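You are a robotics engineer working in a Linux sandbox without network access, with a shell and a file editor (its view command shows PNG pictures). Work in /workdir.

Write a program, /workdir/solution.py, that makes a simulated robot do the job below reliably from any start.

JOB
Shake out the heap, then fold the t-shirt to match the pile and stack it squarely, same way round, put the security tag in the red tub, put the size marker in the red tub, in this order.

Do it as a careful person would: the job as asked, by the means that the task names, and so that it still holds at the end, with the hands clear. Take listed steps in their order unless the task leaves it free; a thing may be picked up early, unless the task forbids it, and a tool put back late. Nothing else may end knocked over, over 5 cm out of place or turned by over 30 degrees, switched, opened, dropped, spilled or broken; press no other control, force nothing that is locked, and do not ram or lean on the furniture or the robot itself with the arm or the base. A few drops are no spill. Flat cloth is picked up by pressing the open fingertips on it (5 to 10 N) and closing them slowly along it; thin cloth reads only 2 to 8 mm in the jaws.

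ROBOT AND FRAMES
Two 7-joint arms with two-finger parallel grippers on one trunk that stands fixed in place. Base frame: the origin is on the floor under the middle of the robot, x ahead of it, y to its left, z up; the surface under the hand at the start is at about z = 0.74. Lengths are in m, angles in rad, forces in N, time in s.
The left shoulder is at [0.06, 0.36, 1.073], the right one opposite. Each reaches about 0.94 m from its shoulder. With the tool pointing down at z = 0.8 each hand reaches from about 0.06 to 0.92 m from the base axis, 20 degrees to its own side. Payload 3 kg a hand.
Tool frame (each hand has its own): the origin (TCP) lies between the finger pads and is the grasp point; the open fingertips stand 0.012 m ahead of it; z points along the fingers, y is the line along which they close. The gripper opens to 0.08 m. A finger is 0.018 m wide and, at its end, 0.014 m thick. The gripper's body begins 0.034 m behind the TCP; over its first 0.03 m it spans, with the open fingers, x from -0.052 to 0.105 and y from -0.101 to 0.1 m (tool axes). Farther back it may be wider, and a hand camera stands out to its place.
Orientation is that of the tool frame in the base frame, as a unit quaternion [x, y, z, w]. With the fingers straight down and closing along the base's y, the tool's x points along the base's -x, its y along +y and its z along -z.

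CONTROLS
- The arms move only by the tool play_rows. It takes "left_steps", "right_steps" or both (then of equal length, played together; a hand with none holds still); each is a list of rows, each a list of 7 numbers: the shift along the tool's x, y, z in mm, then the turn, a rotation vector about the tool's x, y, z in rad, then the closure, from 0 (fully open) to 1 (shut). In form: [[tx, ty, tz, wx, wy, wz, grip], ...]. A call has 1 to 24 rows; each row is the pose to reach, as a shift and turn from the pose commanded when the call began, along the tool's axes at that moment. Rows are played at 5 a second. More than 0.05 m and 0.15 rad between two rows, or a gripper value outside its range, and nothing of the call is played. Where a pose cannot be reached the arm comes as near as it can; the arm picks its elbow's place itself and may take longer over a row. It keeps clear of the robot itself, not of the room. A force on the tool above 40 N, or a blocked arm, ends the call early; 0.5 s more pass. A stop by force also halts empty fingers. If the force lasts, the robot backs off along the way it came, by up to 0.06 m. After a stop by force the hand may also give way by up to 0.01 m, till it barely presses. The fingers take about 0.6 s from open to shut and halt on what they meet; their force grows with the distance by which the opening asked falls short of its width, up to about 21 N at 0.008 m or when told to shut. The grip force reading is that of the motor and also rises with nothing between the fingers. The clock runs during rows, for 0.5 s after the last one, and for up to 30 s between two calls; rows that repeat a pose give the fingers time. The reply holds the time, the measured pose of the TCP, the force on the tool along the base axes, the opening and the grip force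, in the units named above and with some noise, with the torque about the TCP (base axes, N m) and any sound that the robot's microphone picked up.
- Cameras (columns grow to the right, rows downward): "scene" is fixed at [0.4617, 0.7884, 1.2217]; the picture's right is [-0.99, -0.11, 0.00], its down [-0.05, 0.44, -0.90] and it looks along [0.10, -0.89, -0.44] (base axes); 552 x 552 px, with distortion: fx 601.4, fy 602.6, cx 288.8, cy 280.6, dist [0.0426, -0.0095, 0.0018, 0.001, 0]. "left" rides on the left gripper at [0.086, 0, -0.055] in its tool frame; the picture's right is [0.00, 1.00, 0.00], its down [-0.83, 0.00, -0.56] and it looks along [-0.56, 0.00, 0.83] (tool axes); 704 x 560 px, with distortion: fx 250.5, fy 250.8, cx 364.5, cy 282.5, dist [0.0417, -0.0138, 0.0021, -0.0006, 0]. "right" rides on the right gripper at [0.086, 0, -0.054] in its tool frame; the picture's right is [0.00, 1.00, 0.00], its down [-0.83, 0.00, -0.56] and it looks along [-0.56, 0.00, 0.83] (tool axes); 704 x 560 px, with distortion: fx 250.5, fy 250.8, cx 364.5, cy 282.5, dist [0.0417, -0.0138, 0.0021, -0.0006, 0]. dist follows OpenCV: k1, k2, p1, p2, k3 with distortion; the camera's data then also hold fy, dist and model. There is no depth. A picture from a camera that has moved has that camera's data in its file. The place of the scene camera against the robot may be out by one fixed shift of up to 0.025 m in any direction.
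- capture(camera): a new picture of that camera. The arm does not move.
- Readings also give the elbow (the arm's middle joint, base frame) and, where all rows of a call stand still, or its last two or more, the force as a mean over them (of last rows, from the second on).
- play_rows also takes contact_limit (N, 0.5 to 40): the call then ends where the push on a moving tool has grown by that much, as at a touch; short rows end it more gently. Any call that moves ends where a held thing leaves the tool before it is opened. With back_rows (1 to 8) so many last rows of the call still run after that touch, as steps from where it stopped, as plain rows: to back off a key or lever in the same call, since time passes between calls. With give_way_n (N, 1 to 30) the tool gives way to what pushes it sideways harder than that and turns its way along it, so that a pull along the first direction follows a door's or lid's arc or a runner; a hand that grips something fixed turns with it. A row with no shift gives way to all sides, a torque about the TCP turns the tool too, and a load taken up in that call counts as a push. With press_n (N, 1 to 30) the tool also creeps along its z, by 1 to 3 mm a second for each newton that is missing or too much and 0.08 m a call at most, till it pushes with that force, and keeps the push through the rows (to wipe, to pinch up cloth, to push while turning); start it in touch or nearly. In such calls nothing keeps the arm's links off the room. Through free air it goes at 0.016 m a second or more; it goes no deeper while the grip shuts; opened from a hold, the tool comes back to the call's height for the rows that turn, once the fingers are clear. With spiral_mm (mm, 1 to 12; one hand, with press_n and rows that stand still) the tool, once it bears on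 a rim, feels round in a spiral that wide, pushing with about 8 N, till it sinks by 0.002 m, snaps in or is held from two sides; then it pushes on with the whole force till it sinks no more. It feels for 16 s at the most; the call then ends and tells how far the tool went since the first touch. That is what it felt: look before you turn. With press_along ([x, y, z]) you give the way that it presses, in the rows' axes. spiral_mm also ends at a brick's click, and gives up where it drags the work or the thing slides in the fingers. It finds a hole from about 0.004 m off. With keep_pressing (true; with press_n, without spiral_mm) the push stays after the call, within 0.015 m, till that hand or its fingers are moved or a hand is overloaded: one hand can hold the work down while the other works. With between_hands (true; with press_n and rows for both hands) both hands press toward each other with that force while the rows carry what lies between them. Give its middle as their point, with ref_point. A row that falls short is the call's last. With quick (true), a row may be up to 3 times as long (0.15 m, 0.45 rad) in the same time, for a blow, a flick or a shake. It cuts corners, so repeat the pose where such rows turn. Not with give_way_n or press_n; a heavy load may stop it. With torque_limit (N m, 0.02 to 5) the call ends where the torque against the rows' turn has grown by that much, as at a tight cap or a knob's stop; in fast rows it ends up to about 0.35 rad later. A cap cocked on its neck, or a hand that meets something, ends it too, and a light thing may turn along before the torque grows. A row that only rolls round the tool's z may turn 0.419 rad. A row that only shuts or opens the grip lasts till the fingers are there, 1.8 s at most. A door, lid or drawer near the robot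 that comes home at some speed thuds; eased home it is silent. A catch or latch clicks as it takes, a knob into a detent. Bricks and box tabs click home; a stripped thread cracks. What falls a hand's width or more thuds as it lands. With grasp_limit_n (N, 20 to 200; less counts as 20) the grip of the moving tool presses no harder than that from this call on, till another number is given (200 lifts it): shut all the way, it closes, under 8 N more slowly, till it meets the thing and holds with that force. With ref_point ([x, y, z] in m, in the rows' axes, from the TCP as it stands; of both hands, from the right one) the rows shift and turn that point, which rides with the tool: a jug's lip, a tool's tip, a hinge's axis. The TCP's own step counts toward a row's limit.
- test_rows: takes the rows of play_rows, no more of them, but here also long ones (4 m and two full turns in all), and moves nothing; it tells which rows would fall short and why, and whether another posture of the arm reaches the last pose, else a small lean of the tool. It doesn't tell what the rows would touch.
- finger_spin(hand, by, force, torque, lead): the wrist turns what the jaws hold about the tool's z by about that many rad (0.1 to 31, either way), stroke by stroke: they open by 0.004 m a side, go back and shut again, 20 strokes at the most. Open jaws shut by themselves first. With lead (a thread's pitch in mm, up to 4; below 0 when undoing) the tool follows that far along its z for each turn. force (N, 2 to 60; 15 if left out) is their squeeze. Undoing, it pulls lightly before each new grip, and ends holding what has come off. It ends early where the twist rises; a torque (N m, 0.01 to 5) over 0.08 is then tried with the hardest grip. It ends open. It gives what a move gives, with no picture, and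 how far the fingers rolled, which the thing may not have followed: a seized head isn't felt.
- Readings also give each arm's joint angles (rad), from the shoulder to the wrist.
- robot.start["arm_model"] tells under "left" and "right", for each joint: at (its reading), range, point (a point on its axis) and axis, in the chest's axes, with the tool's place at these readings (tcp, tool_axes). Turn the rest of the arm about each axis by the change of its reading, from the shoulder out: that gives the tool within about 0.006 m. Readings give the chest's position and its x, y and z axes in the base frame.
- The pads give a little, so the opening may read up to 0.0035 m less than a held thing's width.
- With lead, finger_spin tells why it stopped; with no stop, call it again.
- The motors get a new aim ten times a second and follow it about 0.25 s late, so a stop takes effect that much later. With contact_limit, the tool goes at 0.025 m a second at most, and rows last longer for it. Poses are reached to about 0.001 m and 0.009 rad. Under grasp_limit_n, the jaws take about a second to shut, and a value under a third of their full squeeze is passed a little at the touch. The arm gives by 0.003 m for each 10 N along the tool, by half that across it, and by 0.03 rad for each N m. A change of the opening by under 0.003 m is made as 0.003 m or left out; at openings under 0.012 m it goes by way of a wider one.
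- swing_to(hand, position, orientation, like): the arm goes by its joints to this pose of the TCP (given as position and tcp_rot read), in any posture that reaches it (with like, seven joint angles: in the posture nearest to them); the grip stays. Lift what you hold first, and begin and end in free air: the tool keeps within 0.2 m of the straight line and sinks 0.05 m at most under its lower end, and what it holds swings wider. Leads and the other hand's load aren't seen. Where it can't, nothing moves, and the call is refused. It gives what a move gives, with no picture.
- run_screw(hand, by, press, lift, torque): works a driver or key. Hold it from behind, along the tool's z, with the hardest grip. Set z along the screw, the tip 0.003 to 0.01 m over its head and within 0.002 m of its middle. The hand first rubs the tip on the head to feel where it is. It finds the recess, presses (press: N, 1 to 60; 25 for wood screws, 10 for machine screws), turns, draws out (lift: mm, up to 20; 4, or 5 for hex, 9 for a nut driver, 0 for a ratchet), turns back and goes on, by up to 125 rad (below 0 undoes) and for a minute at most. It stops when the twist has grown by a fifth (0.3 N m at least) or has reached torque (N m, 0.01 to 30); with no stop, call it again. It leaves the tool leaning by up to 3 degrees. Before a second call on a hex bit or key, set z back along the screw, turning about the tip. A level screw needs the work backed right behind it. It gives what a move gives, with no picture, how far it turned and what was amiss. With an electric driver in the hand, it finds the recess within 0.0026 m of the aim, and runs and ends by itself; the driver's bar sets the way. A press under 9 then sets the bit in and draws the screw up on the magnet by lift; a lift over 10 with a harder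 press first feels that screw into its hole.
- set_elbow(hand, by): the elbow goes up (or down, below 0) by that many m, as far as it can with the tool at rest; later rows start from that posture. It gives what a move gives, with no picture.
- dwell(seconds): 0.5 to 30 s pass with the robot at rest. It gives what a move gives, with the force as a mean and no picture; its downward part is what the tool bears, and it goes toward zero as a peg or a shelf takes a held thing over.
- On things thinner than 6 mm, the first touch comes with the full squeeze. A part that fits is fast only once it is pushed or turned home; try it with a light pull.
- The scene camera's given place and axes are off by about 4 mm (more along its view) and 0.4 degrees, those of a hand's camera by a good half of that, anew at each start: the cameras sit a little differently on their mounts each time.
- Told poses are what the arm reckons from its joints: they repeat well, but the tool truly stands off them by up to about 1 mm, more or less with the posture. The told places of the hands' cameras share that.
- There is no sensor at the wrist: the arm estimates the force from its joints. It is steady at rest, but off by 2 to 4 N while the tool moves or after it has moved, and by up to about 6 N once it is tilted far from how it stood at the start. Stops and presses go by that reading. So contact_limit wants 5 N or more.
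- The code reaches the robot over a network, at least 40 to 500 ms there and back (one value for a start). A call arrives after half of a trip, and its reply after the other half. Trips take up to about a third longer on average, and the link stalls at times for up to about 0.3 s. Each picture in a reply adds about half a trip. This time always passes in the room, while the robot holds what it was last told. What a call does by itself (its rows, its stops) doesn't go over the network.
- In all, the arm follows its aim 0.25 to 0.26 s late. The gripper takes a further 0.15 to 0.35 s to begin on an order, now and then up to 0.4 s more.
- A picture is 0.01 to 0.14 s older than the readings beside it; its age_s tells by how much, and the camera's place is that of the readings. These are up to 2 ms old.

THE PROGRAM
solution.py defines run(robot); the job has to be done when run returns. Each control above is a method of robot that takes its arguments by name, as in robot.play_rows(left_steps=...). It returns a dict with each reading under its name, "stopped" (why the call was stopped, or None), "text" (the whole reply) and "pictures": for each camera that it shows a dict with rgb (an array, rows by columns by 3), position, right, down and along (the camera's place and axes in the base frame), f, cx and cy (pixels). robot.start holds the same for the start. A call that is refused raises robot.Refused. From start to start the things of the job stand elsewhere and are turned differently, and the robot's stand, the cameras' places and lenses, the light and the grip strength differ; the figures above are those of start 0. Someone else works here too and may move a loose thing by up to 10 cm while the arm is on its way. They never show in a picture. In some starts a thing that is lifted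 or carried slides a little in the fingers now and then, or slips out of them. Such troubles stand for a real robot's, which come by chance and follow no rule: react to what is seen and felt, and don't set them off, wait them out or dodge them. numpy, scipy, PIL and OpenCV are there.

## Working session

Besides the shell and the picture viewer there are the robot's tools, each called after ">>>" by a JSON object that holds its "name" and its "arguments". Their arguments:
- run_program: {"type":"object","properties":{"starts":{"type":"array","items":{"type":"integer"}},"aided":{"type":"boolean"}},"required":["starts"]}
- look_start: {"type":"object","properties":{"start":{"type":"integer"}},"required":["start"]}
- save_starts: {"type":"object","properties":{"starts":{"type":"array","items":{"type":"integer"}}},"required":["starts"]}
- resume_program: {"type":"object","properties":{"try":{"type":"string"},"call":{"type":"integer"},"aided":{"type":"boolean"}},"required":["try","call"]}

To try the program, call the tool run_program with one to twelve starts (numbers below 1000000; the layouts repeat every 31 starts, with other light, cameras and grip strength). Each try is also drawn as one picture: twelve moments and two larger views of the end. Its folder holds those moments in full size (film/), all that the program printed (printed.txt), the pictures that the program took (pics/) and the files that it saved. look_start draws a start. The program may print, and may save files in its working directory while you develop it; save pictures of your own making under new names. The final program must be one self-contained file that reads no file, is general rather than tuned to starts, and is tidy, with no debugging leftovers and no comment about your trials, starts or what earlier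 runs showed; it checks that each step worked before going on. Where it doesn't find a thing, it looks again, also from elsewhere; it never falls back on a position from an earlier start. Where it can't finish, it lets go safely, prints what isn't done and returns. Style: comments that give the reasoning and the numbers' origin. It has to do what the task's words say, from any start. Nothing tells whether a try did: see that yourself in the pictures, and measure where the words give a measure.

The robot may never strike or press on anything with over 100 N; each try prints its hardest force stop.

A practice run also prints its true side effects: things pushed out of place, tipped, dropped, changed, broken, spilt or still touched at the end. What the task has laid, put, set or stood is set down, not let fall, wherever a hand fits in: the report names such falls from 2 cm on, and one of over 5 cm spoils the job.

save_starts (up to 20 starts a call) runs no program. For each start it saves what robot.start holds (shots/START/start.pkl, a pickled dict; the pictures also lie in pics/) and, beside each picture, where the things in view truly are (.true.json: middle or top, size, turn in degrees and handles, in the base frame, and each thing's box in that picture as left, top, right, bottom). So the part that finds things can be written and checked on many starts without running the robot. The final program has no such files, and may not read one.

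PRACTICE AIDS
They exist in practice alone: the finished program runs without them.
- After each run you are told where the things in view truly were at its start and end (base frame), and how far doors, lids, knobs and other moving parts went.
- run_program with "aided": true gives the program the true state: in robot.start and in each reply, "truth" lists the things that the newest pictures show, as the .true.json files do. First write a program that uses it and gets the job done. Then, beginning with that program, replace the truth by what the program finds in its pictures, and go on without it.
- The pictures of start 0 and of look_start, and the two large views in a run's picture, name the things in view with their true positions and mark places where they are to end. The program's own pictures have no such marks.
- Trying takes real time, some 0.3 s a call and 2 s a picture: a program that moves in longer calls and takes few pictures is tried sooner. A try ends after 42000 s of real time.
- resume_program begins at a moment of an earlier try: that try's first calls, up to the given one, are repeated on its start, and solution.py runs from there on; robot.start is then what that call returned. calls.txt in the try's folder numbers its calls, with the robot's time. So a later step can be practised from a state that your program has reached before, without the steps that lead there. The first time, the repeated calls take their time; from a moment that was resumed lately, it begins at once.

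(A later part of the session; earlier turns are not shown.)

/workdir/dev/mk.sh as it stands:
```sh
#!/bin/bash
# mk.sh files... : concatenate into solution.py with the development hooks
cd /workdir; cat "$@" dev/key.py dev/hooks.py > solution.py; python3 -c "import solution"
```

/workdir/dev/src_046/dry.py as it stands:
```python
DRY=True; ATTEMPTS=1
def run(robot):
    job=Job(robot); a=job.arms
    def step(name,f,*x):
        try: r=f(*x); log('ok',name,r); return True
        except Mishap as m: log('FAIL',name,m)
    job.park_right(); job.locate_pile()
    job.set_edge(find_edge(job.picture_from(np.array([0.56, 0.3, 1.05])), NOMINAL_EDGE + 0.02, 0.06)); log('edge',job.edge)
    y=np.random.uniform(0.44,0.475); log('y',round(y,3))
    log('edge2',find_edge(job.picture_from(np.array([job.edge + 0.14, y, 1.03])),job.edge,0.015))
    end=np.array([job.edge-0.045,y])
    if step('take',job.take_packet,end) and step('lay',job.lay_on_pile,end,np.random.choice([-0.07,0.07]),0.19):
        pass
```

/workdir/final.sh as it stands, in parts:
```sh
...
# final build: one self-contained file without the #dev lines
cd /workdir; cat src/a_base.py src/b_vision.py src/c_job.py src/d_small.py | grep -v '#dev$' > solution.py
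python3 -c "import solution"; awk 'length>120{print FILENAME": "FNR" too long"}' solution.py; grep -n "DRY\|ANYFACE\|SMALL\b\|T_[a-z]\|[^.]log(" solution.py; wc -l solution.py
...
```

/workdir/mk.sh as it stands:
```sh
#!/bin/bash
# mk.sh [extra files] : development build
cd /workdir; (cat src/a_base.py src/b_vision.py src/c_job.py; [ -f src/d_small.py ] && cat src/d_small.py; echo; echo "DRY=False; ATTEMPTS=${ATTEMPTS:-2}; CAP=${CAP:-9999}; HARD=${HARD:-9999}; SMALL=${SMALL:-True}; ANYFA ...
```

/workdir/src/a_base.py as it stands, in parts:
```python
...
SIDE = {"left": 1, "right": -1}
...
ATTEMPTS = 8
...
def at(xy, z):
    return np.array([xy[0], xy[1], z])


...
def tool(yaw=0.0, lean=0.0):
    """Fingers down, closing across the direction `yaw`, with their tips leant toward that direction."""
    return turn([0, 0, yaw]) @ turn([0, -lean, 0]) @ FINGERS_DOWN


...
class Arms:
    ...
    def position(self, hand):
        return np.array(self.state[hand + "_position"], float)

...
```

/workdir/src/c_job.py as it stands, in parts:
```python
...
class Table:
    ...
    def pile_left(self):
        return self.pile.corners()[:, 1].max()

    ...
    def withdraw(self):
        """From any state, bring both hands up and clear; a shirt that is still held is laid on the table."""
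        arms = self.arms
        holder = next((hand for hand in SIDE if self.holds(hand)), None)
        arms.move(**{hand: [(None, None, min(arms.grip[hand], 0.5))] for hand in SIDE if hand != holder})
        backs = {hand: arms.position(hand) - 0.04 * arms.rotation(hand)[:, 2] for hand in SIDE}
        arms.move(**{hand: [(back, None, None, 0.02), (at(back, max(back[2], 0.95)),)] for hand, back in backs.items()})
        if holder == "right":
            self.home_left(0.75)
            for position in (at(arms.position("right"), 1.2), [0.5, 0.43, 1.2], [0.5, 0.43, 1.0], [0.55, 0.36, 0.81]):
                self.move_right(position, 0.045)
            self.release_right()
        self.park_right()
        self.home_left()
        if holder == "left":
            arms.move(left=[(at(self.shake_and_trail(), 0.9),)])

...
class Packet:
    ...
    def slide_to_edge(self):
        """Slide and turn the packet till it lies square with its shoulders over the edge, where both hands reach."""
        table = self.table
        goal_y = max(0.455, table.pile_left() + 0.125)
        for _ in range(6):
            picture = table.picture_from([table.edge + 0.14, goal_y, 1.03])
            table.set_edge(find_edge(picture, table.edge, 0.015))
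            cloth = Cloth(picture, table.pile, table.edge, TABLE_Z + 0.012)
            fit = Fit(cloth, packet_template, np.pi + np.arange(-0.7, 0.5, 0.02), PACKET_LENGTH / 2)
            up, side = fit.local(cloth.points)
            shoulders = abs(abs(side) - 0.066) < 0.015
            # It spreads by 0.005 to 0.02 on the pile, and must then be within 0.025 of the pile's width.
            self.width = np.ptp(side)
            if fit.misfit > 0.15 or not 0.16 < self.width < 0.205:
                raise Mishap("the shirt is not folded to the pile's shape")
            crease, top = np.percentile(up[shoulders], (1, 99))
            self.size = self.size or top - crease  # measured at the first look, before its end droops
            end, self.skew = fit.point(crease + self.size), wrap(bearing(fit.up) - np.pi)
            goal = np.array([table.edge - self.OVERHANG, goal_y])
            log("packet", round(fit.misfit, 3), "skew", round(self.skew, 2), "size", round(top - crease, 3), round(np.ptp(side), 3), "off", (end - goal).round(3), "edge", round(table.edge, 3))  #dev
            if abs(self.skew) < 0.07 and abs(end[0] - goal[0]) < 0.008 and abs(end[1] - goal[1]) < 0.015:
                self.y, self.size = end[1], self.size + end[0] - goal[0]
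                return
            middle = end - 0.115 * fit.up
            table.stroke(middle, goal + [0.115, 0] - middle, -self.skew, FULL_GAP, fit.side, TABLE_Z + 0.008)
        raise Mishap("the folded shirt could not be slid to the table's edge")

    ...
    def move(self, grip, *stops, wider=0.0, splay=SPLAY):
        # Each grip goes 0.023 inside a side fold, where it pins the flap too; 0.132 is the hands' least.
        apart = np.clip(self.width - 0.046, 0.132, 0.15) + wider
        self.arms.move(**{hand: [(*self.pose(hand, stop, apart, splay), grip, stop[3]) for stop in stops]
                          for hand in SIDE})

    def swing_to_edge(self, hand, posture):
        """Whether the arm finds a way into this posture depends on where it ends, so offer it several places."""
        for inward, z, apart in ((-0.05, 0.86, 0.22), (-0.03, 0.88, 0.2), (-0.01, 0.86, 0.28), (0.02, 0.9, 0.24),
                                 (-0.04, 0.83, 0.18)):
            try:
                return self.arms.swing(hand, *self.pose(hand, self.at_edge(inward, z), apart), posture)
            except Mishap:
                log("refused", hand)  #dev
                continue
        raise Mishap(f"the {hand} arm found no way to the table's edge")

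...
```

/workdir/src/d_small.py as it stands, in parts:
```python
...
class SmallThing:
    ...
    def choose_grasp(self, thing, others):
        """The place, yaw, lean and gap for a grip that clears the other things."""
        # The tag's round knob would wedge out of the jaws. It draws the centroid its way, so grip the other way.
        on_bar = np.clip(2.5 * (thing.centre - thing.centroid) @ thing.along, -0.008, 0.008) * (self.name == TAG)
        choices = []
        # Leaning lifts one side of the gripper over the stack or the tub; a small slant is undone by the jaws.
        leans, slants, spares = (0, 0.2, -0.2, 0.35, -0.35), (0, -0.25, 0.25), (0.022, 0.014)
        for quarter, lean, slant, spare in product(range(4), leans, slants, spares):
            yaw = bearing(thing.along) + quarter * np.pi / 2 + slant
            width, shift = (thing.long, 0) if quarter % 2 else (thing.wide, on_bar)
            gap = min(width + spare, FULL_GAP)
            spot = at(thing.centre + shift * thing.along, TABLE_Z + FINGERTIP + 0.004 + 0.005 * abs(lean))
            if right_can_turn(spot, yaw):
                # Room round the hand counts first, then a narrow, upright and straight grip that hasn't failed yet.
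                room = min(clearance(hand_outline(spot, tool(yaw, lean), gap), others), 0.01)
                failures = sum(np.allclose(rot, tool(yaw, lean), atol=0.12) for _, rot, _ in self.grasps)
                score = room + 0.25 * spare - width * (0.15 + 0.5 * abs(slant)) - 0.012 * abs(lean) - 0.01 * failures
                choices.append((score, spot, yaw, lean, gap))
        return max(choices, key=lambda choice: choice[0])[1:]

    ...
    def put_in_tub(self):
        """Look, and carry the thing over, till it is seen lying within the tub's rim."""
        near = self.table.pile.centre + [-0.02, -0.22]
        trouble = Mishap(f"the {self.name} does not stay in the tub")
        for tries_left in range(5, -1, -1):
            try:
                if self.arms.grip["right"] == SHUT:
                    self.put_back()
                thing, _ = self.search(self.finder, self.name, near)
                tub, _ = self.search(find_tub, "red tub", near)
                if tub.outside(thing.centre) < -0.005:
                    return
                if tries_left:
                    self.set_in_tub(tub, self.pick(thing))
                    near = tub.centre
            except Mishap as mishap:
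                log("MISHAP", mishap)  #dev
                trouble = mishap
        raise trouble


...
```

```bash
cd /workdir && cat src/b_vision.py; cat src/dry.py src/dry2.py src/z_dev.py
```

```text
# ---------------------------------------------------------------- seeing


def project(picture, points):
    """The pixels at which points appear, with OpenCV's lens model. Points that can't be seen go far outside."""
    offset = np.asarray(points, float) - picture["position"]
    depth = offset @ picture["along"]
    x = offset @ picture["right"] / np.maximum(depth, 1e-3)
    y = offset @ picture["down"] / np.maximum(depth, 1e-3)
    k1, k2, p1, p2, k3 = picture["dist"]
    r2 = np.minimum(x * x + y * y, 3.6)  # the picture's corners; farther out the polynomial folds back
    radial = 1 + k1 * r2 + k2 * r2 ** 2 + k3 * r2 ** 3
    u = picture["f"] * (x * radial + 2 * p1 * x * y + p2 * (r2 + 2 * x * x)) + picture["cx"]
    v = picture["fy"] * (y * radial + p1 * (r2 + 2 * y * y) + 2 * p2 * x * y) + picture["cy"]
    return np.where(((depth > 0.01) & (r2 < 3.6))[..., None], np.stack([u, v], -1), -1e4)


class TopView:
    """A picture redrawn as a map of the level plane at height z, so that lengths and angles can be read off."""

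    def __init__(self, picture, centre, half, z=TABLE_Z + 0.004, cell=0.002, angle=0.0):
        self.cell = cell
        self.axes = np.array([heading(angle), left_of(heading(angle))])
        steps = [np.arange(-h, h, cell) for h in half]
        self.xy = centre + np.stack(np.meshgrid(*steps, indexing="ij"), -1) @ self.axes
        points = np.concatenate([self.xy, np.full(self.xy.shape[:2] + (1,), z)], -1)
        uv = project(picture, points).astype(np.float32)
        self.rgb = cv2.remap(picture["rgb"], uv[..., 0], uv[..., 1], cv2.INTER_LINEAR).astype(np.float32)
        self.seen = ((uv > 1) & (uv < np.array(picture["rgb"].shape[1::-1]) - 2)).all(-1)

    def channels(self):
        return np.moveaxis(cv2.GaussianBlur(self.rgb, (0, 0), 0.7), -1, 0)

    def blue(self):
        """Shirt cloth. Ratios of colours hold in any light; the 20 keeps the grain of black parts out."""
        r, g, b = self.channels()
        return ((b - r) / (b + r + 20) > 0.03) & (b > 1.08 * g)

    def region(self, corners):
        cells = (corners - self.xy[0, 0]) @ self.axes.T / self.cell
        mask = np.zeros(self.xy.shape[:2], np.uint8)
        return cv2.fillConvexPoly(mask, cv2.convexHull(np.round(cells[:, ::-1]).astype(np.int32)), 1) > 0

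    def blobs(self, mask, least):
        """The mask's connected patches of at least this area, the largest first."""
        mask = cv2.morphologyEx(mask.astype(np.uint8), cv2.MORPH_OPEN, np.ones((3, 3), np.uint8))
        count, labels, stats, _ = cv2.connectedComponentsWithStats(mask)
        order = sorted(range(1, count), key=lambda k: -stats[k, cv2.CC_STAT_AREA])
        return [labels == k for k in order if stats[k, cv2.CC_STAT_AREA] * self.cell ** 2 >= least]


class Box:
    """The smallest rectangle round some points. `along` is its long direction, taken away from the robot."""

    def __init__(self, points):
        centre, size, degrees = cv2.minAreaRect(points.astype(np.float32))
        self.centre, self.centroid = np.array(centre), points.mean(0)
        along = heading(np.radians(degrees) + (np.pi / 2 if size[1] > size[0] else 0))
        self.along = along if along[0] >= 0 else -along
        self.across = left_of(self.along)
        self.long, self.wide = max(size), min(size)

    def corners(self, margin=0.0):
        return np.array([self.centre + i * (self.long / 2 + margin) * self.along
                         + j * (self.wide / 2 + margin) * self.across for i in (-1, 1) for j in (-1, 1)])

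    def outside(self, points):
        """How far points lie outside the rectangle; below 0 within it."""
        offset = points - self.centre
        return np.maximum(abs(offset @ self.along) - self.long / 2, abs(offset @ self.across) - self.wide / 2)


def find_pile(picture):
    """The pile is as blue as the heap, but covers 0.04 square metres and fills its rectangle, as no heap does."""
    view = TopView(picture, np.array([0.62, 0.1]), (0.3, 0.45), PILE_TOP)
    best, best_fill = None, 0.85
    for blob in view.blobs(view.blue(), 0.03):
        box = Box(view.xy[blob])
        fill = blob.sum() * view.cell ** 2 / (box.long * box.wide)
        if fill > best_fill and box.long < 0.28:
            best, best_fill = box, fill
    return best


class Cloth:
    """The shirt as it lies on the free part of the table, left of the pile.

    `cover` tells for each point of the outline which share of a disk of radius 0.05 round it is cloth: a half at a
    straight edge, a quarter at a square corner, less at a tip. Where it is low, a pinch takes only that corner.
    """

    def __init__(self, picture, pile, edge, z=TABLE_Z + 0.004):
        self.edge = edge
        self.view = view = TopView(picture, np.array([0.62, 0.45]), (0.36, 0.55), z)
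        # Leave out all that the pile hides from this camera; its two shirts lie up to 0.018 out of line.
        eye, rim = np.array(picture["position"]), pile.corners(0.018)
        seen_at = [eye[:2] + (rim - eye[:2]) * (eye[2] - z) / (eye[2] - h) for h in (TABLE_Z, PILE_TOP)]
        self.on_pile = view.region(np.vstack(seen_at))
        blobs = view.blobs(view.blue() & ~self.on_pile & (view.xy[..., 1] > pile.centre[1]), 0.004)
        if not blobs:
            raise Mishap("the shirt is not in view")
        self.mask = blobs[0]
        self.points = view.xy[self.mask]
        self.area = len(self.points) * view.cell ** 2
        contours = cv2.findContours(self.mask.astype(np.uint8), cv2.RETR_EXTERNAL, cv2.CHAIN_APPROX_NONE)[0]
        columns, rows = max(contours, key=len)[:, 0].T
        disk = cv2.getStructuringElement(cv2.MORPH_ELLIPSE, (51, 51)).astype(np.float32)
        cover = cv2.filter2D(self.mask.astype(np.float32), -1, disk / disk.sum(), borderType=cv2.BORDER_CONSTANT)
        cut = cv2.dilate(self.on_pile.astype(np.uint8), np.ones((7, 7), np.uint8))[rows, columns] > 0
        self.outline = view.xy[rows, columns][~cut]
        self.cover = cover[rows, columns][~cut]

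    def best(self, score):
        return self.outline[np.argmax(score)]

    def corner(self, direction, near=None):
        """The corner that stands out most in a direction; with `near`, within about 0.05 of that place."""
        astray = 0 if near is None else 3 * np.maximum(length(self.outline - near) - 0.05, 0)
        return self.best(self.outline @ unit(direction) - 0.05 * self.cover - astray)

    def inward(self, point):
        return unit(self.points[length(self.points - point) < 0.05].mean(0) - point)


# A template gives, for places `up` from the middle of the shape's lower edge and `side` to either side of its
# axis, how much it matters that there is cloth, and how much that there is none.


def hem_template(up, side):
    """A straight hem with two square corners, to within 0.004."""
    cloth = (up > 0.004) & (up < 0.09) & (side < 0.14)
    table = (up > -0.035) & (side < 0.185) & (up < 0.06) & ((up < -0.004) | (side > 0.162))
    return cloth, table


def half_template(up, side):
    """The shirt folded in half. Only the crease and its two corners are sure; the sleeves lie as they fell."""
    depth = np.clip(np.minimum(up, BODY_HALF - side) / 0.02, -1, 1) * ((abs(up) < 0.04) & (side < 0.2))
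    return np.maximum(depth, 0) + 0.2 * ((up > 0.04) & (up < 0.17) & (side < 0.12)), np.maximum(-depth, 0)


def packet_template(up, side):
    """The folded shirt. The edges are soft over 0.02, so that a packet of another size is still centred."""
    off = abs(up - PACKET_LENGTH / 2)
    depth = np.clip(np.minimum(PACKET_LENGTH / 2 - off, PACKET_HALF - side) / 0.02, -1, 1)
    depth *= (off < 0.16) & (side < 0.14)
    return np.maximum(depth, 0), np.maximum(-depth, 0)


class Fit:
    """Where a template fits the cloth best, tried at these angles and turned about the point `middle` up its axis.

    `misfit` is the area that disagrees, as a share of the template's.
    """

    def __init__(self, cloth, template, angles, middle):
        cell = 2 * cloth.view.cell
        xy = cloth.view.xy[::2, ::2]
        covered = cloth.mask[::2, ::2]
        # Beyond the table's edge cloth hangs down out of sight, so that its absence counts for little.
        bare = (~covered & ~cloth.on_pile[::2, ::2]) * np.interp(cloth.edge - xy[..., 0], (0, 0.04), (1, 0.3))
        grid = np.stack(np.meshgrid(*[cell * np.arange(-85, 86)] * 2, indexing="ij"), -1)

        def overlap(mask, weights):
            return cv2.filter2D(mask.astype(np.float32), -1, weights.astype(np.float32), borderType=cv2.BORDER_CONSTANT)

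        self.misfit = np.inf
        for angle in angles:
            up, side = heading(angle), left_of(heading(angle))
            inside, around = template(middle + grid @ up, abs(grid @ side))
            cost = (overlap(bare, inside) + overlap(covered, around)) / inside.sum()
            cost += overlap(covered, inside) < 0.7 * inside.sum()  # or the hidden area behind the pile would fit
            if cost.min() < self.misfit:
                self.misfit, self.up, self.side = float(cost.min()), up, side
                self.origin = xy.reshape(-1, 2)[cost.argmin()] - middle * up

    def point(self, up, side=0.0):
        return self.origin + up * self.up + side * self.side

    def local(self, points):
        return (points - self.origin) @ self.up, (points - self.origin) @ self.side


def fit_hem(cloth):
    """The hem of a shirt that was laid down by its sleeves, toward the far right."""
    return Fit(cloth, hem_template, np.arange(-1.0, 0.25, 0.04), 0.03)


def find_neck(picture, near, up):
    """The middle of the neck of the flat shirt, from the collar's right tip (the left may hang off the table).

    That tip stands 0.016 above the middle of the neck and 0.057 beside it.
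    """
    view = TopView(picture, near, (0.09, 0.12), angle=bearing(up))
    blobs = view.blobs(view.blue(), 0.005)
    if not blobs:
        raise Mishap("the collar is not in view")
    points = view.xy[blobs[0]]
    tip = points[np.argmax(points @ (up - 0.15 * left_of(up)))]
    return tip - 0.016 * up + 0.057 * left_of(up)


def front_neckline(picture, neck, up, z=TABLE_Z + 0.006):
    """How plainly the seam of the front neckline shows, and where its lowest point is.

    Only the front has a dark, round seam that dips 31 to 70 mm below the top edge. It is some 8 % darker than
    the cloth beside it; grain and soft wrinkles give about 1 %. The map's cells are millimetres.
    """
    view = TopView(picture, neck, (0.13, 0.1), z, 0.001, bearing(up))
    blue = view.blue()
    light = cv2.GaussianBlur(np.log(view.rgb.sum(-1) + 30), (0, 0), 1.0)
    dark = cv2.morphologyEx(light, cv2.MORPH_BLACKHAT, np.ones((9, 1), np.uint8))
    dark *= cv2.erode(blue.astype(np.uint8), np.ones((9, 9), np.uint8))
    rows = np.arange(len(blue))[:, None]
    depth = np.where(blue, rows, 0).max(0) - rows
    seam = np.zeros_like(dark)
    # Try arcs 72 mm wide with radii of 26 to 55 mm; an arc counts for as dark as 70 % of its points are.
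    for bend in (0.009, 0.012, 0.015, 0.019):
        for tilt in np.linspace(-0.36, 0.36, 7):
            along = [np.roll(dark, (-round(bend * d * d + tilt * d), -d), (0, 1)) for d in range(-36, 37, 4)]
            seam = np.maximum(seam, np.percentile(along, 30, axis=0))
    seam *= (depth > 31) & (depth < 70) & (abs((view.xy - neck) @ left_of(up)) < 0.055)
    return seam.max(), view.xy.reshape(-1, 2)[seam.argmax()]


def find_edge(picture, near, within):
    """The x of the table's front edge: the farthest line across the view along all of which the colour changes.

    Nearer lines belong to the floor and the robot's stand.
    """
    view = TopView(picture, np.array([near, picture["position"][1]]), (within, 0.2), TABLE_Z, 0.001)
    step = length(cv2.Sobel(np.log(cv2.GaussianBlur(view.rgb, (0, 0), 1.0) + 20), -1, 0, 1))
    bare = cv2.dilate((view.blue() | ~view.seen).astype(np.uint8), np.ones((11, 11), np.uint8)) == 0
    lines = np.array([np.percentile(row[free], 25) if free.sum() > 100 else 0 for row, free in zip(step, bare)])
    farthest = np.flatnonzero(lines > 0.4 * lines.max()).max(initial=0)
    return view.xy[np.argmax(np.where(abs(np.arange(len(lines)) - farthest) < 6, lines, 0)), 0, 0]


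def boxes(view, mask, long, wide):
    """Rectangles round those patches of the mask that are wholly in the picture and have sides in these ranges."""
    border = cv2.dilate((~view.seen).astype(np.uint8), np.ones((9, 9), np.uint8)) > 0
    found = [Box(view.xy[blob]) for blob in view.blobs(mask, 0.3 * long[0] * wide[0]) if not border[blob].any()]
    return [box for box in found if long[0] < box.long < long[1] and wide[0] < box.wide < wide[1]]


def find_tub(picture, near):
    """A red rim of about 0.13 by 0.11."""
    view = TopView(picture, near, (0.25, 0.25), TUB_RIM)
    r, g, b = view.channels()
    return boxes(view, r > 1.5 * np.maximum(g, b) + 10, (0.11, 0.17), (0.09, 0.15))


def find_marker(picture, near):
    """A green cube of 0.02, which looks longer from aside. Closing the mask fills in its white label."""
    view = TopView(picture, near, (0.25, 0.25), TABLE_Z + 0.012, 0.001)
    r, g, b = view.channels()
    green = (g > 1.3 * r + 5) & (g > 1.2 * b + 5)
    return boxes(view, cv2.morphologyEx(green.astype(np.uint8), cv2.MORPH_CLOSE, np.ones((19, 19), np.uint8)),
                 (0.014, 0.042), (0.012, 0.034))


def find_tag(picture, near):
    """A grey bar 0.05 long. Grey is told by being bluer than the beige table, whatever the camera's cast.

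    The tag is as bright as the table; the robot's own grey parts are less than half as bright.
    """
    view = TopView(picture, near, (0.25, 0.25), TABLE_Z + 0.01, 0.001)
    r, g, b = view.channels()
    coolness = (b - r) / (b + r + 20)
    mostly_table = (view.xy[..., 0] > NOMINAL_EDGE) & (r > 30) & (r < 1.5 * g)
    beige = np.percentile(coolness[mostly_table], 25)
    # In the tub the tag takes on a red tinge, but stands out all the more from what is round it.
    on_red = cv2.morphologyEx(np.minimum(coolness, beige), cv2.MORPH_TOPHAT, np.ones((31, 31), np.uint8)) > 0.1
    grey = (coolness > beige + 0.085) | on_red & (r < 1.3 * g)
    grey &= (g < 1.15 * np.maximum(r, b)) & (g > 0.55 * np.median(g[mostly_table]))
    return boxes(view, cv2.morphologyEx(grey.astype(np.uint8), cv2.MORPH_OPEN, np.ones((7, 7), np.uint8)),
                 (0.041, 0.064), (0.014, 0.031))
DRY=True; ATTEMPTS=1
def run(robot):
    global DRY
    t=Table(Arms(robot)); a=t.arms
    def step(name,f,*x):
        try: r=f(*x); log('ok',name,r); return True
        except Mishap as m: log('FAIL',name,m)
    t.park_right(); t.locate_pile(); t.locate_edge()
    p=Packet(t); p.y=np.random.uniform(0.44,0.475); p.skew=np.random.choice([-0.07,0.07]); p.size=0.228; p.width=float(np.random.choice([0.17,0.2])); log('y',round(p.y,3),p.skew,p.width)
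    step('take',p.take) and step('drape',p.drape) and step('collar',p.smooth_collar) and step('flaw',stack_flaw,t)
    globals()['lies_beside_pile']=lambda t:False; step('flaw',stack_flaw,t); step('collar',collar_in_place,t,PILE_TOP); t.picture_from([0.58,0.65,1.15])
    DRY=False
    step('tag',SmallThing(t,TAG,find_tag).put_in_tub); step('marker',SmallThing(t,MARKER,find_marker).put_in_tub); step('withdraw',t.withdraw)
def run(robot):
    t=Table(Arms(robot)); t.park_right(); t.locate_pile(); t.arms.move(left=[([0.6, 0.6, 1.15], None, None, 0.1)])
    SmallThing(t,TAG,find_tag).put_in_tub(); SmallThing(t,MARKER,find_marker).put_in_tub(); log('place')


# ---- development hooks (not part of the final program) ----
import pickle as _pk, time as _tm, builtins as _bi
PILES={0: [0.577, 0.088], 1: [0.571, 0.076], 2: [0.576, 0.022], 3: [0.576, 0.174], 4: [0.567, 0.143], 5: [0.583, 0.071], 6: [0.582, 0.057], 7: [0.571, 0.037], 8: [0.588, 0.135], 9: [0.578, 0.186], 10: [0.557, 0.06], 11: [0.579, 0.122], 12: [0.569, 0.121], 13: [0.583, -0.065], 14: [0.582, -0.05], 15: [0.57, 0.149], 16: [0.571, 0.157], 17: [0.594, 0.162], 18: [0.586, 0.181], 19: [0.582, 0.079], 20: [0.587, 0.129], 21: [0.571, 0.152], 22: [0.58, 0.161], 23: [0.617, 0.004], 24: [0.562, 0.152], 25: [0.578, 0.12], 26: [0.58, 0.041], 27: [0.575, 0.213], 28: [0.577, 0.066], 29: [0.577, 0.168], 30: [0.563, 0.09]}
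_T0=_tm.time(); _NOW={'t':0.0,'n':0,'truth':None,'shirt':None,'pile':None}
def log(*a):
    with open('log.txt','a') as f: _bi.print(f"[{_NOW['t']:6.1f}s c{_NOW['n']} r{_tm.time()-_T0:.0f}]",*a,file=f)
def _thing(name):
    t=[t for t in (_NOW['truth'] or []) if t['name']==name and 'centre' in t]
    return max(t,key=lambda t:t['centre'][2]) if t else None
def T_pile():
    t=_thing('folded blue t-shirt'); return t and (t['centre'][:2],round(np.radians(t['yaw']+90),3))
def T_thing(n): t=_thing(n); return t and (t["centre"],t.get("yaw"))
def T_shirt(): return _NOW['shirt'] and _NOW['shirt']['centre']
def _C(): t=_NOW['shirt']; return np.array(t['own_corners']+[t['neck']])[:,:2]
def T_what(p):
    if not _NOW['shirt']: return '?'
    D=length(_C()-p); o=np.argsort(D)
    return '/'.join(f"{['h0','h1','s2','s3','n'][k]}:{int(D[k]*100)}" for k in o[:3] if k==o[0] or D[k]<0.08)
def T_face():
    if not _NOW['shirt']: return '?'
    C=_C(); v=C[4]-C[:2].mean(0); return ('h0-left' if left_of(v)@(C[0]-C[1])>0 else 'h0-right')+f" neck {C[4]}"
def VARIANT(job): v=VARS.get(_NOW.get('start'),3); return v if isinstance(v,int) else 3
def T_now(): return _NOW["t"]
def T_force(what):
    if VARS.get(_NOW.get('start'))==what:
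        del VARS[_NOW['start']]; raise Mishap('forced '+what)
def T_cap():
    if _NOW['t']>CAP: raise RuntimeError('cap')
def T_snap(arms,txt):
    arms.look('scene'); t=_thing('blue t-shirt'); log(txt,t and {k:t[k] for k in (('own_corners','neck','corners','top_z') if txt=='end' else ('own_corners',))})
def _which(start):
    t=[t for t in start.get('truth') or [] if t['name']=='folded blue t-shirt']
    if not t: return None
    c=max(t,key=lambda t:t['centre'][2])['centre'][:2]
    return min(PILES,key=lambda k:length(np.array(PILES[k])-c))
class _Spy:
    def __init__(s,robot): s._r=robot; s.start=robot.start; s.Refused=robot.Refused; s._k=0; _NOW['start']=_which(robot.start); _NOW['truth']=robot.start.get('truth'); _NOW['shirt']=_thing('blue t-shirt')
    def __getattr__(s,name):
        fn=getattr(s._r,name)
        def call(**kw):
            if _NOW['t']>HARD: raise RuntimeError('hard cap')
            r=fn(**kw); _NOW['t']=r.get('time',_NOW['t']); _NOW['n']+=1
            if name=='capture':
                s._k+=1; cam=kw['camera']; _NOW['truth']=r.get('truth'); t=_thing('blue t-shirt'); _NOW['shirt']=t or _NOW['shirt']
                _pk.dump(dict(r['pictures'][cam],truth=r.get('truth'),state={k:v for k,v in r.items() if k not in('pictures','truth','text')}),open(f'p{s._k:02d}_{cam}.pkl','wb'))
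                log('picture',s._k,cam,*([f"open {t['lies_open']} top {t['top_z']}"] if t else []))
            elif name in('play_rows','swing_to'):
                o={k:v for k,v in kw.items() if not k.endswith('_steps') and k not in('press_along','orientation','like','position')}
                with open('moves.txt','a') as f:
                    _bi.print(_NOW['n'],r['time'],o,*[f"| {h[0]} n{len(kw.get(h+'_steps',''))} {r[h+'_position']} gap {r[h+'_finger_gap']} F {r[h+'_contact_force']} q {r[h+'_joint angles']}" for h in('left','right') if h+'_steps' in kw or kw.get('hand')==h],file=f)
                    extra=[l for l in r['text'].split('\n') if not l.startswith(('left_','right_','time','chest')) and 'allow a turn' not in l]
                    if extra: _bi.print('     ',extra,file=f)
                if r['stopped']: log('STOP',r['stopped'][:110])
            return r
        return call
_run=run
def run(robot):
    import traceback
    open('t0.txt','w').write(_tm.ctime())
    try: _run(_Spy(robot))
    except Exception: log(traceback.format_exc()); _bi.print('EXC',traceback.format_exc()[-250:])
```

```bash
cd /workdir && ls; ls runs 2>/dev/null | tail -3; ls -d */053* 2>/dev/null; for d in $(ls -d */053*/* 2>/dev/null | head -30); do [ -f $d/log.txt ] && (echo $d; grep -h " y \|refused\|FAIL\|edge" $d/log.txt | head -8); done
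```

```text
dev
final.sh
mk.sh
pics
runs
shots
solution.py
src
start0
052_start339
053_start44
053_start62
runs/053_start44
runs/053_start62
```

```bash
cd /workdir && for d in runs/053_start44 runs/053_start62; do echo == $d; ls $d; grep -v "picture" $d/log.txt | head -40; done; grep -h "refused" -l runs/0[45]*/log.txt | wc -l;  ls runs/0[45]*/log.txt | wc -l
```

```text
== runs/053_start44
calls.txt
film
film.png
log.txt
moves.txt
p01_left.pkl
p02_left.pkl
p03_left.pkl
pics
printed.txt
solution.py
t0.txt
[   4.6s c5 r5] pile [ 0.579 -0.061] 0.106 0.213 0.177 ([0.583, -0.065], np.float64(0.105))
[   7.4s c7 r7] edge 0.41800000000000004
[   7.4s c7 r7] y 0.443 0.07 0.2
[  13.0s c9 r11] refused left
[  20.3s c11 r15] STOP stopped in row 2 (left hand): the arm was blocked (arm near the robot's body); the commanded pose is now the m
[  20.3s c11 r15] FAIL take stopped in row 2 (left hand): the arm was blocked (arm near the robot's body); the commanded pose is now the measured one
[  22.6s c12 r17] FAIL flaw the left hand fell short
[  23.6s c13 r17] FAIL collar the left hand fell short
[  26.4s c14 r19] Traceback (most recent call last):
  File "solution.py", line 1600, in run
    try: _run(_Spy(robot))
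         ~~~~^^^^^^^^^^^^^
  File "solution.py", line 1536, in run
                                                                                                                        ~~~~~~~~~~~~~~^^^^^^^^^^^^^^^^^^
    self.arms.move(left=rise + [(position, reaching("left", position, tool(0, -0.25)), OPEN, 0.1)])
    ~~~~~~~~~~~~~~^^^^^^^^^^^^^^^^^^^^^^^^^^^^^^^^^^^^^^^^^^^^^^^^^^^^^^^^^^^^^^^^^^^^^^^^^^^^^^^^^
  File "solution.py", line 289, in move
    self.play(tracks, **({"quick": True} if quick else {}))
    ~~~~~~~~~^^^^^^^^^^^^^^^^^^^^^^^^^^^^^^^^^^^^^^^^^^^^^^
  File "solution.py", line 261, in play
    raise Mishap(f"the {hand} hand fell short")
<run_path>.Mishap: the left hand fell short

== runs/053_start62
calls.txt
film
film.png
log.txt
moves.txt
p01_left.pkl
p02_left.pkl
p03_left.pkl
p04_left.pkl
p05_scene.pkl
p06_scene.pkl
p07_scene.pkl
p08_left.pkl
p09_left.pkl
p10_left.pkl
p11_left.pkl
p12_left.pkl
p13_scene.pkl
p14_left.pkl
p15_left.pkl
p16_right.pkl
p17_right.pkl
p18_right.pkl
p19_right.pkl
p20_right.pkl
p21_right.pkl
p22_right.pkl
p23_right.pkl
p24_right.pkl
p25_right.pkl
p26_right.pkl
p27_right.pkl
p28_right.pkl
p29_right.pkl
p30_right.pkl
p31_right.pkl
p32_right.pkl
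p33_right.pkl
pics
printed.txt
solution.py
t0.txt
[   2.4s c3 r2] pile [0.575 0.088] 0.13 0.213 0.177 ([0.577, 0.088], np.float64(0.14))
[   3.9s c5 r4] edge 0.42300000000000004
[   3.9s c5 r4] y 0.463 -0.07 0.2
[  21.5s c13 r17] packet gaps 0.0 0.0
[  24.7s c15 r19] again left 0.0
[  28.1s c17 r21] again right 0.0
[  28.1s c17 r21] ok take None
[  35.8s c20 r26] hang {'own_corners': [[0.722, 0.375, 0.742], [0.667, 0.369, 0.741], [0.615, 0.469, 0.741], [0.711, 0.292, 0.741]]}
[  41.0s c22 r30] laid {'own_corners': [[0.722, 0.375, 0.742], [0.667, 0.369, 0.741], [0.615, 0.469, 0.741], [0.711, 0.292, 0.741]]}
[  49.6s c27 r35] wiped {'own_corners': [[0.722, 0.375, 0.742], [0.667, 0.369, 0.741], [0.615, 0.469, 0.741], [0.711, 0.292, 0.741]]}
[  49.6s c27 r35] ok drape None
[  58.0s c29 r40] ok collar None
[  61.4s c33 r43] seam 0.099 [0.001 0.003]
[  63.2s c35 r45] ok flaw the shirt is not on the pile
[  66.0s c39 r49] seam 0.098 [0.001 0.004]
[  66.0s c40 r49] end {'own_corners': [[0.722, 0.375, 0.742], [0.667, 0.369, 0.741], [0.615, 0.469, 0.741], [0.711, 0.292, 0.741]], 'neck': [0.564, 0.394, 0.744], 'corners': [[0.555, 0.385, 0.743], [0.665, 0.279, 0.749], [0.76, 0.366, 0.751], [0.611, 0.481, 0.748]], 'top_z': 0.838}
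[  66.0s c40 r49] ok flaw None
[  67.4s c42 r51] seam 0.113 [ 0.001 -0.002]
[  67.4s c42 r51] ok collar True
[  75.0s c50 r58] pick security tag [ 0.485 -0.13 ] ([0.487, -0.125, 0.749], 162.0) yaw -0.35 slant 0.0 0 0.035
[  79.7s c52 r61] STOP stopped in row 7 (right hand): the force on the tool changed by as much as was asked; the commanded pose now l
[  79.7s c52 r61] MISHAP the hand met something above the security tag
[  84.7s c58 r67] pick security tag [ 0.485 -0.129] ([0.487, -0.125, 0.749], 162.0) yaw 2.8 slant 0.0 0 0.036
[  90.2s c60 r70] STOP stopped in row 7 (right hand): the force on the tool changed by as much as was asked; the commanded pose now l
[  90.2s c60 r70] MISHAP the hand met something above the security tag
[  95.9s c66 r76] pick security tag [ 0.485 -0.13 ] ([0.487, -0.125, 0.749], 162.0) yaw -0.07 slant 0.25 0.2 0.044
[ 104.1s c69 r81] gap 0.0117
[ 106.7s c71 r85] place [ 0.576 -0.124  0.767] tub [ 0.596 -0.124] 0.128 0.11 ([0.598, -0.12, 0.762], -91.0) 1.57
[ 117.3s c79 r96] ok tag None
[ 121.0s c85 r100] pick size marker [ 0.467 -0.176] ([0.469, -0.171, 0.75], -82.0) yaw 3.14 slant 0.0 0 0.043
[ 129.3s c88 r106] gap 0.0195
[ 133.1s c90 r111] place [ 0.616 -0.125  0.763] tub [ 0.596 -0.125] 0.128 0.11 ([0.598, -0.12, 0.762], -91.0) 0.0
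[ 143.8s c98 r123] ok marker None
[ 151.4s c102 r127] ok withdraw None
5
118
```

```bash
cd /workdir && for d in runs/052_start*; do echo == $d; grep -n "swing_to" $d/calls.txt | grep -i "refus" | cut -c1-220; done; head -5 runs/052_start339/calls.txt | cut -c1-300; ls dev
```

```text
== runs/052_start310
== runs/052_start312
== runs/052_start318
== runs/052_start322
== runs/052_start324
== runs/052_start327
== runs/052_start328
== runs/052_start329
== runs/052_start332
== runs/052_start333
== runs/052_start337
== runs/052_start339
1 1.9 s swing_to
2 3.5 s play_rows
3 3.5 s capture
4 5.1 s play_rows
5 5.2 s capture
a.png
afterlay.py
b.png
b_vision_028.py
b_vision_041.py
base0.py
brief.py
c_job_024.py
c_job_028.py
c_job_032.py
c_job_034.py
c_job_036.py
c_job_039.py
c_job_040.py
c_job_041.py
c_job_042.py
c_job_044.py
c_job_046.py
c_job_hub.py
collar.py
core.py
dry.py
e1.py
e2.py
e3.py
e4.py
e5.py
e6.py
e7.py
ends.py
f1.py
fin.py
fin2.py
fin3.py
fin4.py
fin5.py
final_052.py
first.py
g1.py
half.py
handshape.py
hooks.py
key.py
kin.py
land.py
lay.py
lays.py
lays2.py
left0.png
left1.png
lib7.py
mid.py
mk.sh
neckpos.py
o.png
o1.png
o2.png
old_sol.py
out.png
out2.png
pilemove.py
q1.py
q2.py
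q3.py
r1.py
r2.py
r3.py
right0.png
right1.png
room.py
room2.py
scene0.png
scene1.png
seq.py
sheet.py
show.py
sizes.py
skew.py
src_046
src_048
src_052
t_edge.py
t_edge2.py
t_face.py
t_fit.py
t_hem.py
t_ik.py
t_ik2.py
t_pileneck.py
t_second.py
t_small0.py
t_small1.py
t_strip.py
t_tag.py
t_vis.py
t_wide.py
tops.py
tp.py
tubs.py
unf.py
v.py
wides.py
zoom.py
```

```bash
cd /workdir && for f in $(grep -h "refused" -l runs/0[45]*/log.txt); do echo $f; grep "packet \| y \|refused\|edge" $f | cut -c1-160| tail -6; done; cat runs/053_start44/moves.txt | cut -c1-330 | sed -n 4,14p; cat runs/053_start44/calls.txt | sed -n 6,12p; cat dev/kin.py | head -60
```

```text
runs/043_start13/log.txt
[   6.3s c7 r11] edge 0.41800000000000004
[   6.3s c7 r11] y 0.444
[   8.2s c9 r13] edge2 0.41700000000000004
[  12.9s c11 r16] refused left
[  12.9s c11 r16] refused left
[  26.3s c17 r24] packet gaps 0.0 0.0
runs/045_start75/log.txt
[   7.4s c7 r7] edge 0.42200000000000004
[   7.4s c7 r7] y 0.445
[   9.1s c9 r8] edge2 0.42000000000000004
[  14.4s c11 r12] refused left
[  27.9s c17 r20] packet gaps 0.0 0.0
runs/046_start159/log.txt
[ 221.0s c108 r1936] packet gaps 0.0067 0.008
[ 227.9s c111 r2076] MISHAP swing_to was refused: it found no way there; nothing moved
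[ 549.2s c256 r5774] packet 0.024 skew -0.02 size 0.218 0.176 off [0.097 0.059] edge 0.419
[ 556.5s c260 r5876] packet 0.038 skew 0.02 size 0.196 0.176 off [-0.008 -0.001] edge 0.422
[ 562.4s c264 r5933] packet 0.032 skew -0.02 size 0.2 0.177 off [ 0.003 -0.001] edge 0.419
[ 582.4s c272 r6002] packet gaps 0.0032 0.008
runs/047_start13/log.txt
[   6.1s c7 r6] edge 0.41800000000000004
[   6.1s c7 r6] y 0.444 -0.07 0.15
[  11.2s c9 r9] refused left
[  11.2s c9 r9] refused left
[  23.7s c15 r18] packet gaps 0.0 0.0
runs/053_start44/log.txt
[   7.4s c7 r7] edge 0.41800000000000004
[   7.4s c7 r7] y 0.443 0.07 0.2
[  13.0s c9 r11] refused left
6 7.4 {'quick': True} | l n4 [0.562, 0.2993, 1.0466] gap 0.08 F [-0.4, 0.8, -0.9] q [0.176, 0.042, -0.068, 2.042, 0.037, 1.306, 0.089]
8 9.4 {'quick': True} | l n4 [0.5494, 0.6001, 1.051] gap 0.08 F [0.1, -0.4, -0.4] q [-0.106, 0.016, -0.353, 2.107, 0.01, 1.023, -1.267]
9 13.0 {'hand': 'right'} | r n0 [0.3682, 0.3333, 0.8604] gap 0.08 F [-0.2, -3.1, 0.7] q [1.908, 1.045, -0.897, 1.658, -0.953, 0.204, 0.705]
10 19.1 {'hand': 'left'} | l n0 [0.3882, 0.5431, 0.8801] gap 0.08 F [0.2, 1.6, 2.7] q [-2.539, 1.101, 1.18, 2.958, -0.468, 0.002, -2.754]
11 20.3 {} | l n6 [0.3827, 0.5384, 0.8734] gap 0.08 F [2.1, 1.3, 3.7] q [-2.539, 1.1, 1.145, 2.971, -0.489, -0.009, -2.766] | r n6 [0.3656, 0.3401, 0.8566] gap 0.08 F [-0.5, -0.3, 0.6] q [1.894, 1.056, -0.878, 1.63, -0.942, 0.218, 0.695]
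      ['stops so far: 1', "stopped in row 2 (left hand): the arm was blocked (arm near the robot's body); the commanded pose is now the measured one"]
12 22.6 {'quick': True} | l n8 [0.4146, 0.4701, 0.896] gap 0.08 F [1.6, 1.7, 2.9] q [-2.201, 1.269, 1.566, 3.032, 0.782, -0.574, -3.297]
      ['left hand out of reach, approached as far as the arm can: row 1 (row 1: joint 4, 6 at its end (1 is at the shoulder); short by 0.007 m and 0.017 rad)', 'stops so far: 1']
13 23.6 {'quick': True} | l n7 [0.4165, 0.4681, 0.8971] gap 0.08 F [1.0, 1.5, 2.2] q [-2.192, 1.255, 1.564, 3.035, 0.756, -0.572, -3.264]
      ['left hand out of reach, approached as far as the arm can: row 1 (row 1: joint 4, 6 at its end (1 is at the shoulder); short by 0.083 m and 0.244 rad)', 'stops so far: 1']
14 26.4 {'quick': True} | l n7 [0.4825, 0.5443, 0.9979] gap 0.08 F [-0.1, 0.1, 2.2] q [-1.894, 0.485, 1.716, 2.274, 2.316, -0.571, -3.644]
6 7.4 s play_rows
7 7.7 s capture
8 9.4 s play_rows
9 13.0 s swing_to
10 19.1 s swing_to
11 20.3 s play_rows
12 22.6 s play_rows
import numpy as np,pickle
from scipy.spatial.transform import Rotation as Rot
_d=pickle.load(open('/workdir/shots/0/start.pkl','rb')); M=_d['arm_model']; CH=np.array([0,0,1.073])
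def rod(a,t):
    K=np.array([[0,-a[2],a[1]],[a[2],0,-a[0]],[-a[1],a[0],0]]); return np.eye(3)+np.sin(t)*K+(1-np.cos(t))*K@K
def fk(h,q):
    m=M[h]; R=np.eye(3); t=CH.copy(); P=[];A=[]
    for i in range(7):
        a=np.array(m['axis'][i]); a=a/np.linalg.norm(a); p=np.array(m['point'][i])
        P.append(R@p+t); A.append(R@a)
        Ri=rod(a,q[i]-m['at'][i]); t=t+R@(p-Ri@p); R=R@Ri
    return R@np.array(m['tcp'])+t, R@np.array(m['tool_axes']).T, np.array(P), np.array(A)
def ik(h,p,R,q0=None,it=80):
    m=M[h]; lo,hi=np.array(m['range']).T; q=np.array(m['at'] if q0 is None else q0,float)
    for _ in range(it):
        pp,RR,P,A=fk(h,q)
        e=np.r_[p-pp,0.3*Rot.from_matrix(R@RR.T).as_rotvec()]
        if np.linalg.norm(e)<3e-4: break
        J=np.vstack([np.cross(A,pp-P).T,0.3*A.T])
        free=np.ones(7,bool)
        for _ in range(3):
            Jf=J*free; dq=Jf.T@np.linalg.solve(Jf@Jf.T+1e-3*np.eye(6),e)
            b=((q<=lo+0.02)&(dq<0))|((q>=hi-0.02)&(dq>0))
            if not b.any(): break
            free&=~b
        dq*=min(1,0.3/max(1e-9,np.abs(dq).max())); q=np.clip(q+dq,lo+0.02,hi-0.02)
    return q,np.linalg.norm(e)
```

```bash
cd /workdir && python3 - <<'P'
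import re
p='src/d_small.py'; s=open(p).read()
s=s.replace("""                failures = sum(np.allclose(rot, tool(yaw, lean), atol=0.12) for _, rot, _ in self.grasps)
""","""                failures = sum(abs(rot[:, 1] @ tool(yaw)[:, 1]) > 0.99 for _, rot, _ in self.grasps)
""")
s=s.replace("""# Room round the hand counts first, then a narrow, upright and straight grip that hasn't failed yet.""",
"""# Room round the hand counts first, then a narrow, upright, straight grip along a line not yet tried.""")
s=s.replace("for tries_left in range(5, -1, -1):","for tries_left in range(ATTEMPTS, -1, -1):")
open(p,'w').write(s)
p='src/c_job.py'; s=open(p).read()
s=s.replace("""        \"\"\"Whether the arm finds a way into this posture depends on where it ends, so offer it several places.\"\"\"
        for inward, z, apart in ((-0.05, 0.86, 0.22), (-0.03, 0.88, 0.2), (-0.01, 0.86, 0.28), (0.02, 0.9, 0.24),
                                 (-0.04, 0.83, 0.18)):
""","""        \"\"\"The wrist ends close to the trunk, and a way there may be refused; then offer places with more room.\"\"\"
        for inward, z, apart in ((-0.05, 0.86, 0.22), (-0.05, 0.86, 0.26), (-0.01, 0.86, 0.28), (0.02, 0.88, 0.3)):
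""")
s=s.replace("goal_y = max(0.455, table.pile_left() + 0.125)","goal_y = max(0.46, table.pile_left() + 0.125)")
s=s.replace("""        arms.move(**{hand: [(back, None, None, 0.02), (at(back, max(back[2], 0.95)),)] for hand, back in backs.items()})
        if holder == "right":
""","""        try:
            arms.move(**{hand: [(p, None, None, 0.02), (at(p, max(p[2], 0.95)),)] for hand, p in backs.items()})
        except Mishap:  # an arm at the end of a joint's range gets away only by its joints, which needs free air
            if min(arms.position(hand)[2] for hand in SIDE) < 0.83:
                raise
        if holder == "right":
""")
open(p,'w').write(s)
P
grep -n "ATTEMPTS" src/*.py; for r in 043_start13 045_start75 047_start13 053_start62; do echo $r; grep -A4 "'hand': 'left'" runs/$r/moves.txt | head -5 | cut -c1-170; done
```

```text
src/a_base.py:50:ATTEMPTS = 8
src/c_job.py:743:    for attempt in range(1, ATTEMPTS + 1):
src/c_job.py:744:        last = attempt == ATTEMPTS or table.arms.state["time"] > 1400  # an attempt takes about 400 s
src/d_small.py:139:        for tries_left in range(ATTEMPTS, -1, -1):
src/dry.py:1:DRY=True; ATTEMPTS=1
043_start13
12 18.4 {'hand': 'left'} | l n0 [0.4084, 0.5834, 0.8602] gap 0.0799 F [-2.3, -0.7, -1.8] q [-2.438, 1.152, 1.147, 2.813, -0.396, 0.045, -2.82]
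13 21.6 {} | l n7 [0.3695, 0.5104, 0.7634] gap 0.0799 F [-3.4, -0.6, -3.0] q [-2.351, 1.384, 0.625, 2.644, -1.733, -0.058, -1.983] | r n7 [0.3687, 0.3785, 0.764] gap 0.07
15 24.5 {} | l n11 [0.4329, 0.5092, 0.7995] gap 0.0799 F [-1.8, 0.2, -3.5] q [-2.313, 1.518, 0.826, 2.571, -1.948, 0.112, -1.623] | r n11 [0.4341, 0.3776, 0.7986] gap 0.0
17 26.3 {} | l n1 [0.433, 0.5091, 0.7995] gap 0.0 F [-2.1, 0.0, -3.3] q [-2.313, 1.518, 0.826, 2.569, -1.948, 0.112, -1.625] | r n1 [0.4344, 0.3778, 0.799] gap 0.0 F [-0.
18 27.5 {} | l n1 [0.433, 0.5091, 0.7995] gap 0.04 F [-2.3, 0.1, -3.2] q [-2.313, 1.518, 0.826, 2.569, -1.948, 0.112, -1.625]
045_start75
12 20.4 {'hand': 'left'} | l n0 [0.3922, 0.5443, 0.8798] gap 0.08 F [-0.9, -0.4, 1.4] q [-2.522, 1.093, 1.222, 2.957, -0.307, -0.003, -2.866]
13 22.4 {} | l n6 [0.3735, 0.5106, 0.7633] gap 0.08 F [-1.7, 0.4, 2.3] q [-2.285, 1.278, 0.768, 2.873, -0.428, -0.216, -3.103] | r n6 [0.3731, 0.3776, 0.764] gap 0.08 F [
15 25.7 {} | l n11 [0.4381, 0.5106, 0.7993] gap 0.08 F [-1.8, 0.6, 1.8] q [-2.086, 1.244, 0.925, 2.82, -0.347, -0.311, -2.923] | r n11 [0.438, 0.379, 0.7994] gap 0.08 F [
17 27.9 {} | l n1 [0.438, 0.5105, 0.7999] gap 0.0 F [-1.5, 0.6, 1.4] q [-2.087, 1.244, 0.925, 2.82, -0.349, -0.311, -2.923] | r n1 [0.438, 0.3789, 0.7989] gap 0.0 F [-1.9
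18 29.5 {} | l n1 [0.438, 0.5105, 0.7999] gap 0.04 F [-1.5, 0.6, 1.5] q [-2.087, 1.244, 0.925, 2.82, -0.349, -0.311, -2.923]
047_start13
10 17.0 {'hand': 'left'} | l n0 [0.4076, 0.5844, 0.8601] gap 0.0799 F [-3.3, 0.6, -1.5] q [-2.443, 1.154, 1.155, 2.815, -0.351, 0.047, -2.857]
11 19.0 {} | l n7 [0.3694, 0.5194, 0.7635] gap 0.0799 F [-2.6, 0.2, -0.6] q [-2.32, 1.269, 0.763, 2.857, -0.492, -0.169, -3.058] | r n7 [0.3685, 0.3695, 0.7638] gap 0.079
13 21.8 {} | l n11 [0.4335, 0.52, 0.799] gap 0.0799 F [-3.0, 0.0, -3.7] q [-2.115, 1.232, 0.913, 2.806, -0.419, -0.267, -2.885] | r n11 [0.4344, 0.3689, 0.7991] gap 0.079
15 23.7 {} | l n1 [0.4333, 0.5197, 0.799] gap 0.0 F [-2.3, 0.3, -4.0] q [-2.115, 1.234, 0.911, 2.808, -0.419, -0.267, -2.887] | r n1 [0.4345, 0.3688, 0.7993] gap 0.0 F [-
16 24.9 {} | l n1 [0.4333, 0.5197, 0.7991] gap 0.04 F [-2.1, 0.1, -4.2] q [-2.115, 1.234, 0.911, 2.808, -0.419, -0.267, -2.887]
053_start62
8 15.0 {'hand': 'left'} | l n0 [0.3734, 0.5732, 0.8598] gap 0.0801 F [0.4, -1.0, 1.6] q [-2.606, 1.19, 1.086, 2.868, -0.688, 0.136, -2.677]
9 16.8 {} | l n6 [0.3735, 0.538, 0.7638] gap 0.0801 F [-0.5, -1.2, 1.3] q [-2.335, 1.279, 0.752, 2.794, -0.698, -0.105, -2.871] | r n6 [0.3738, 0.3897, 0.7644] gap 0.0801
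11 19.8 {} | l n11 [0.4395, 0.5389, 0.7987] gap 0.0801 F [1.6, -0.1, 1.5] q [-2.115, 1.232, 0.885, 2.744, -0.613, -0.223, -2.7] | r n11 [0.4384, 0.3874, 0.798] gap 0.0801
13 21.5 {} | l n1 [0.4395, 0.5385, 0.7994] gap 0.0 F [1.1, -1.2, -0.8] q [-2.115, 1.232, 0.885, 2.745, -0.614, -0.223, -2.698] | r n1 [0.4389, 0.3876, 0.7982] gap 0.0 F [
14 22.7 {} | l n1 [0.4395, 0.5385, 0.7993] gap 0.0399 F [1.1, -1.2, -0.8] q [-2.115, 1.232, 0.885, 2.745, -0.614, -0.223, -2.698]
```

```bash
cd /workdir && sed -i 's/DRY=True; ATTEMPTS=1/DRY=True; ATTEMPTS=8/; s/p.y=np.random.uniform(0.44,0.475)/p.y={0:0.447,13:0.441,27:0.476,7:0.476}[_NOW["start"]]/' src/dry.py && ./mk.sh src/dry.py
```

```text
(no output)
```

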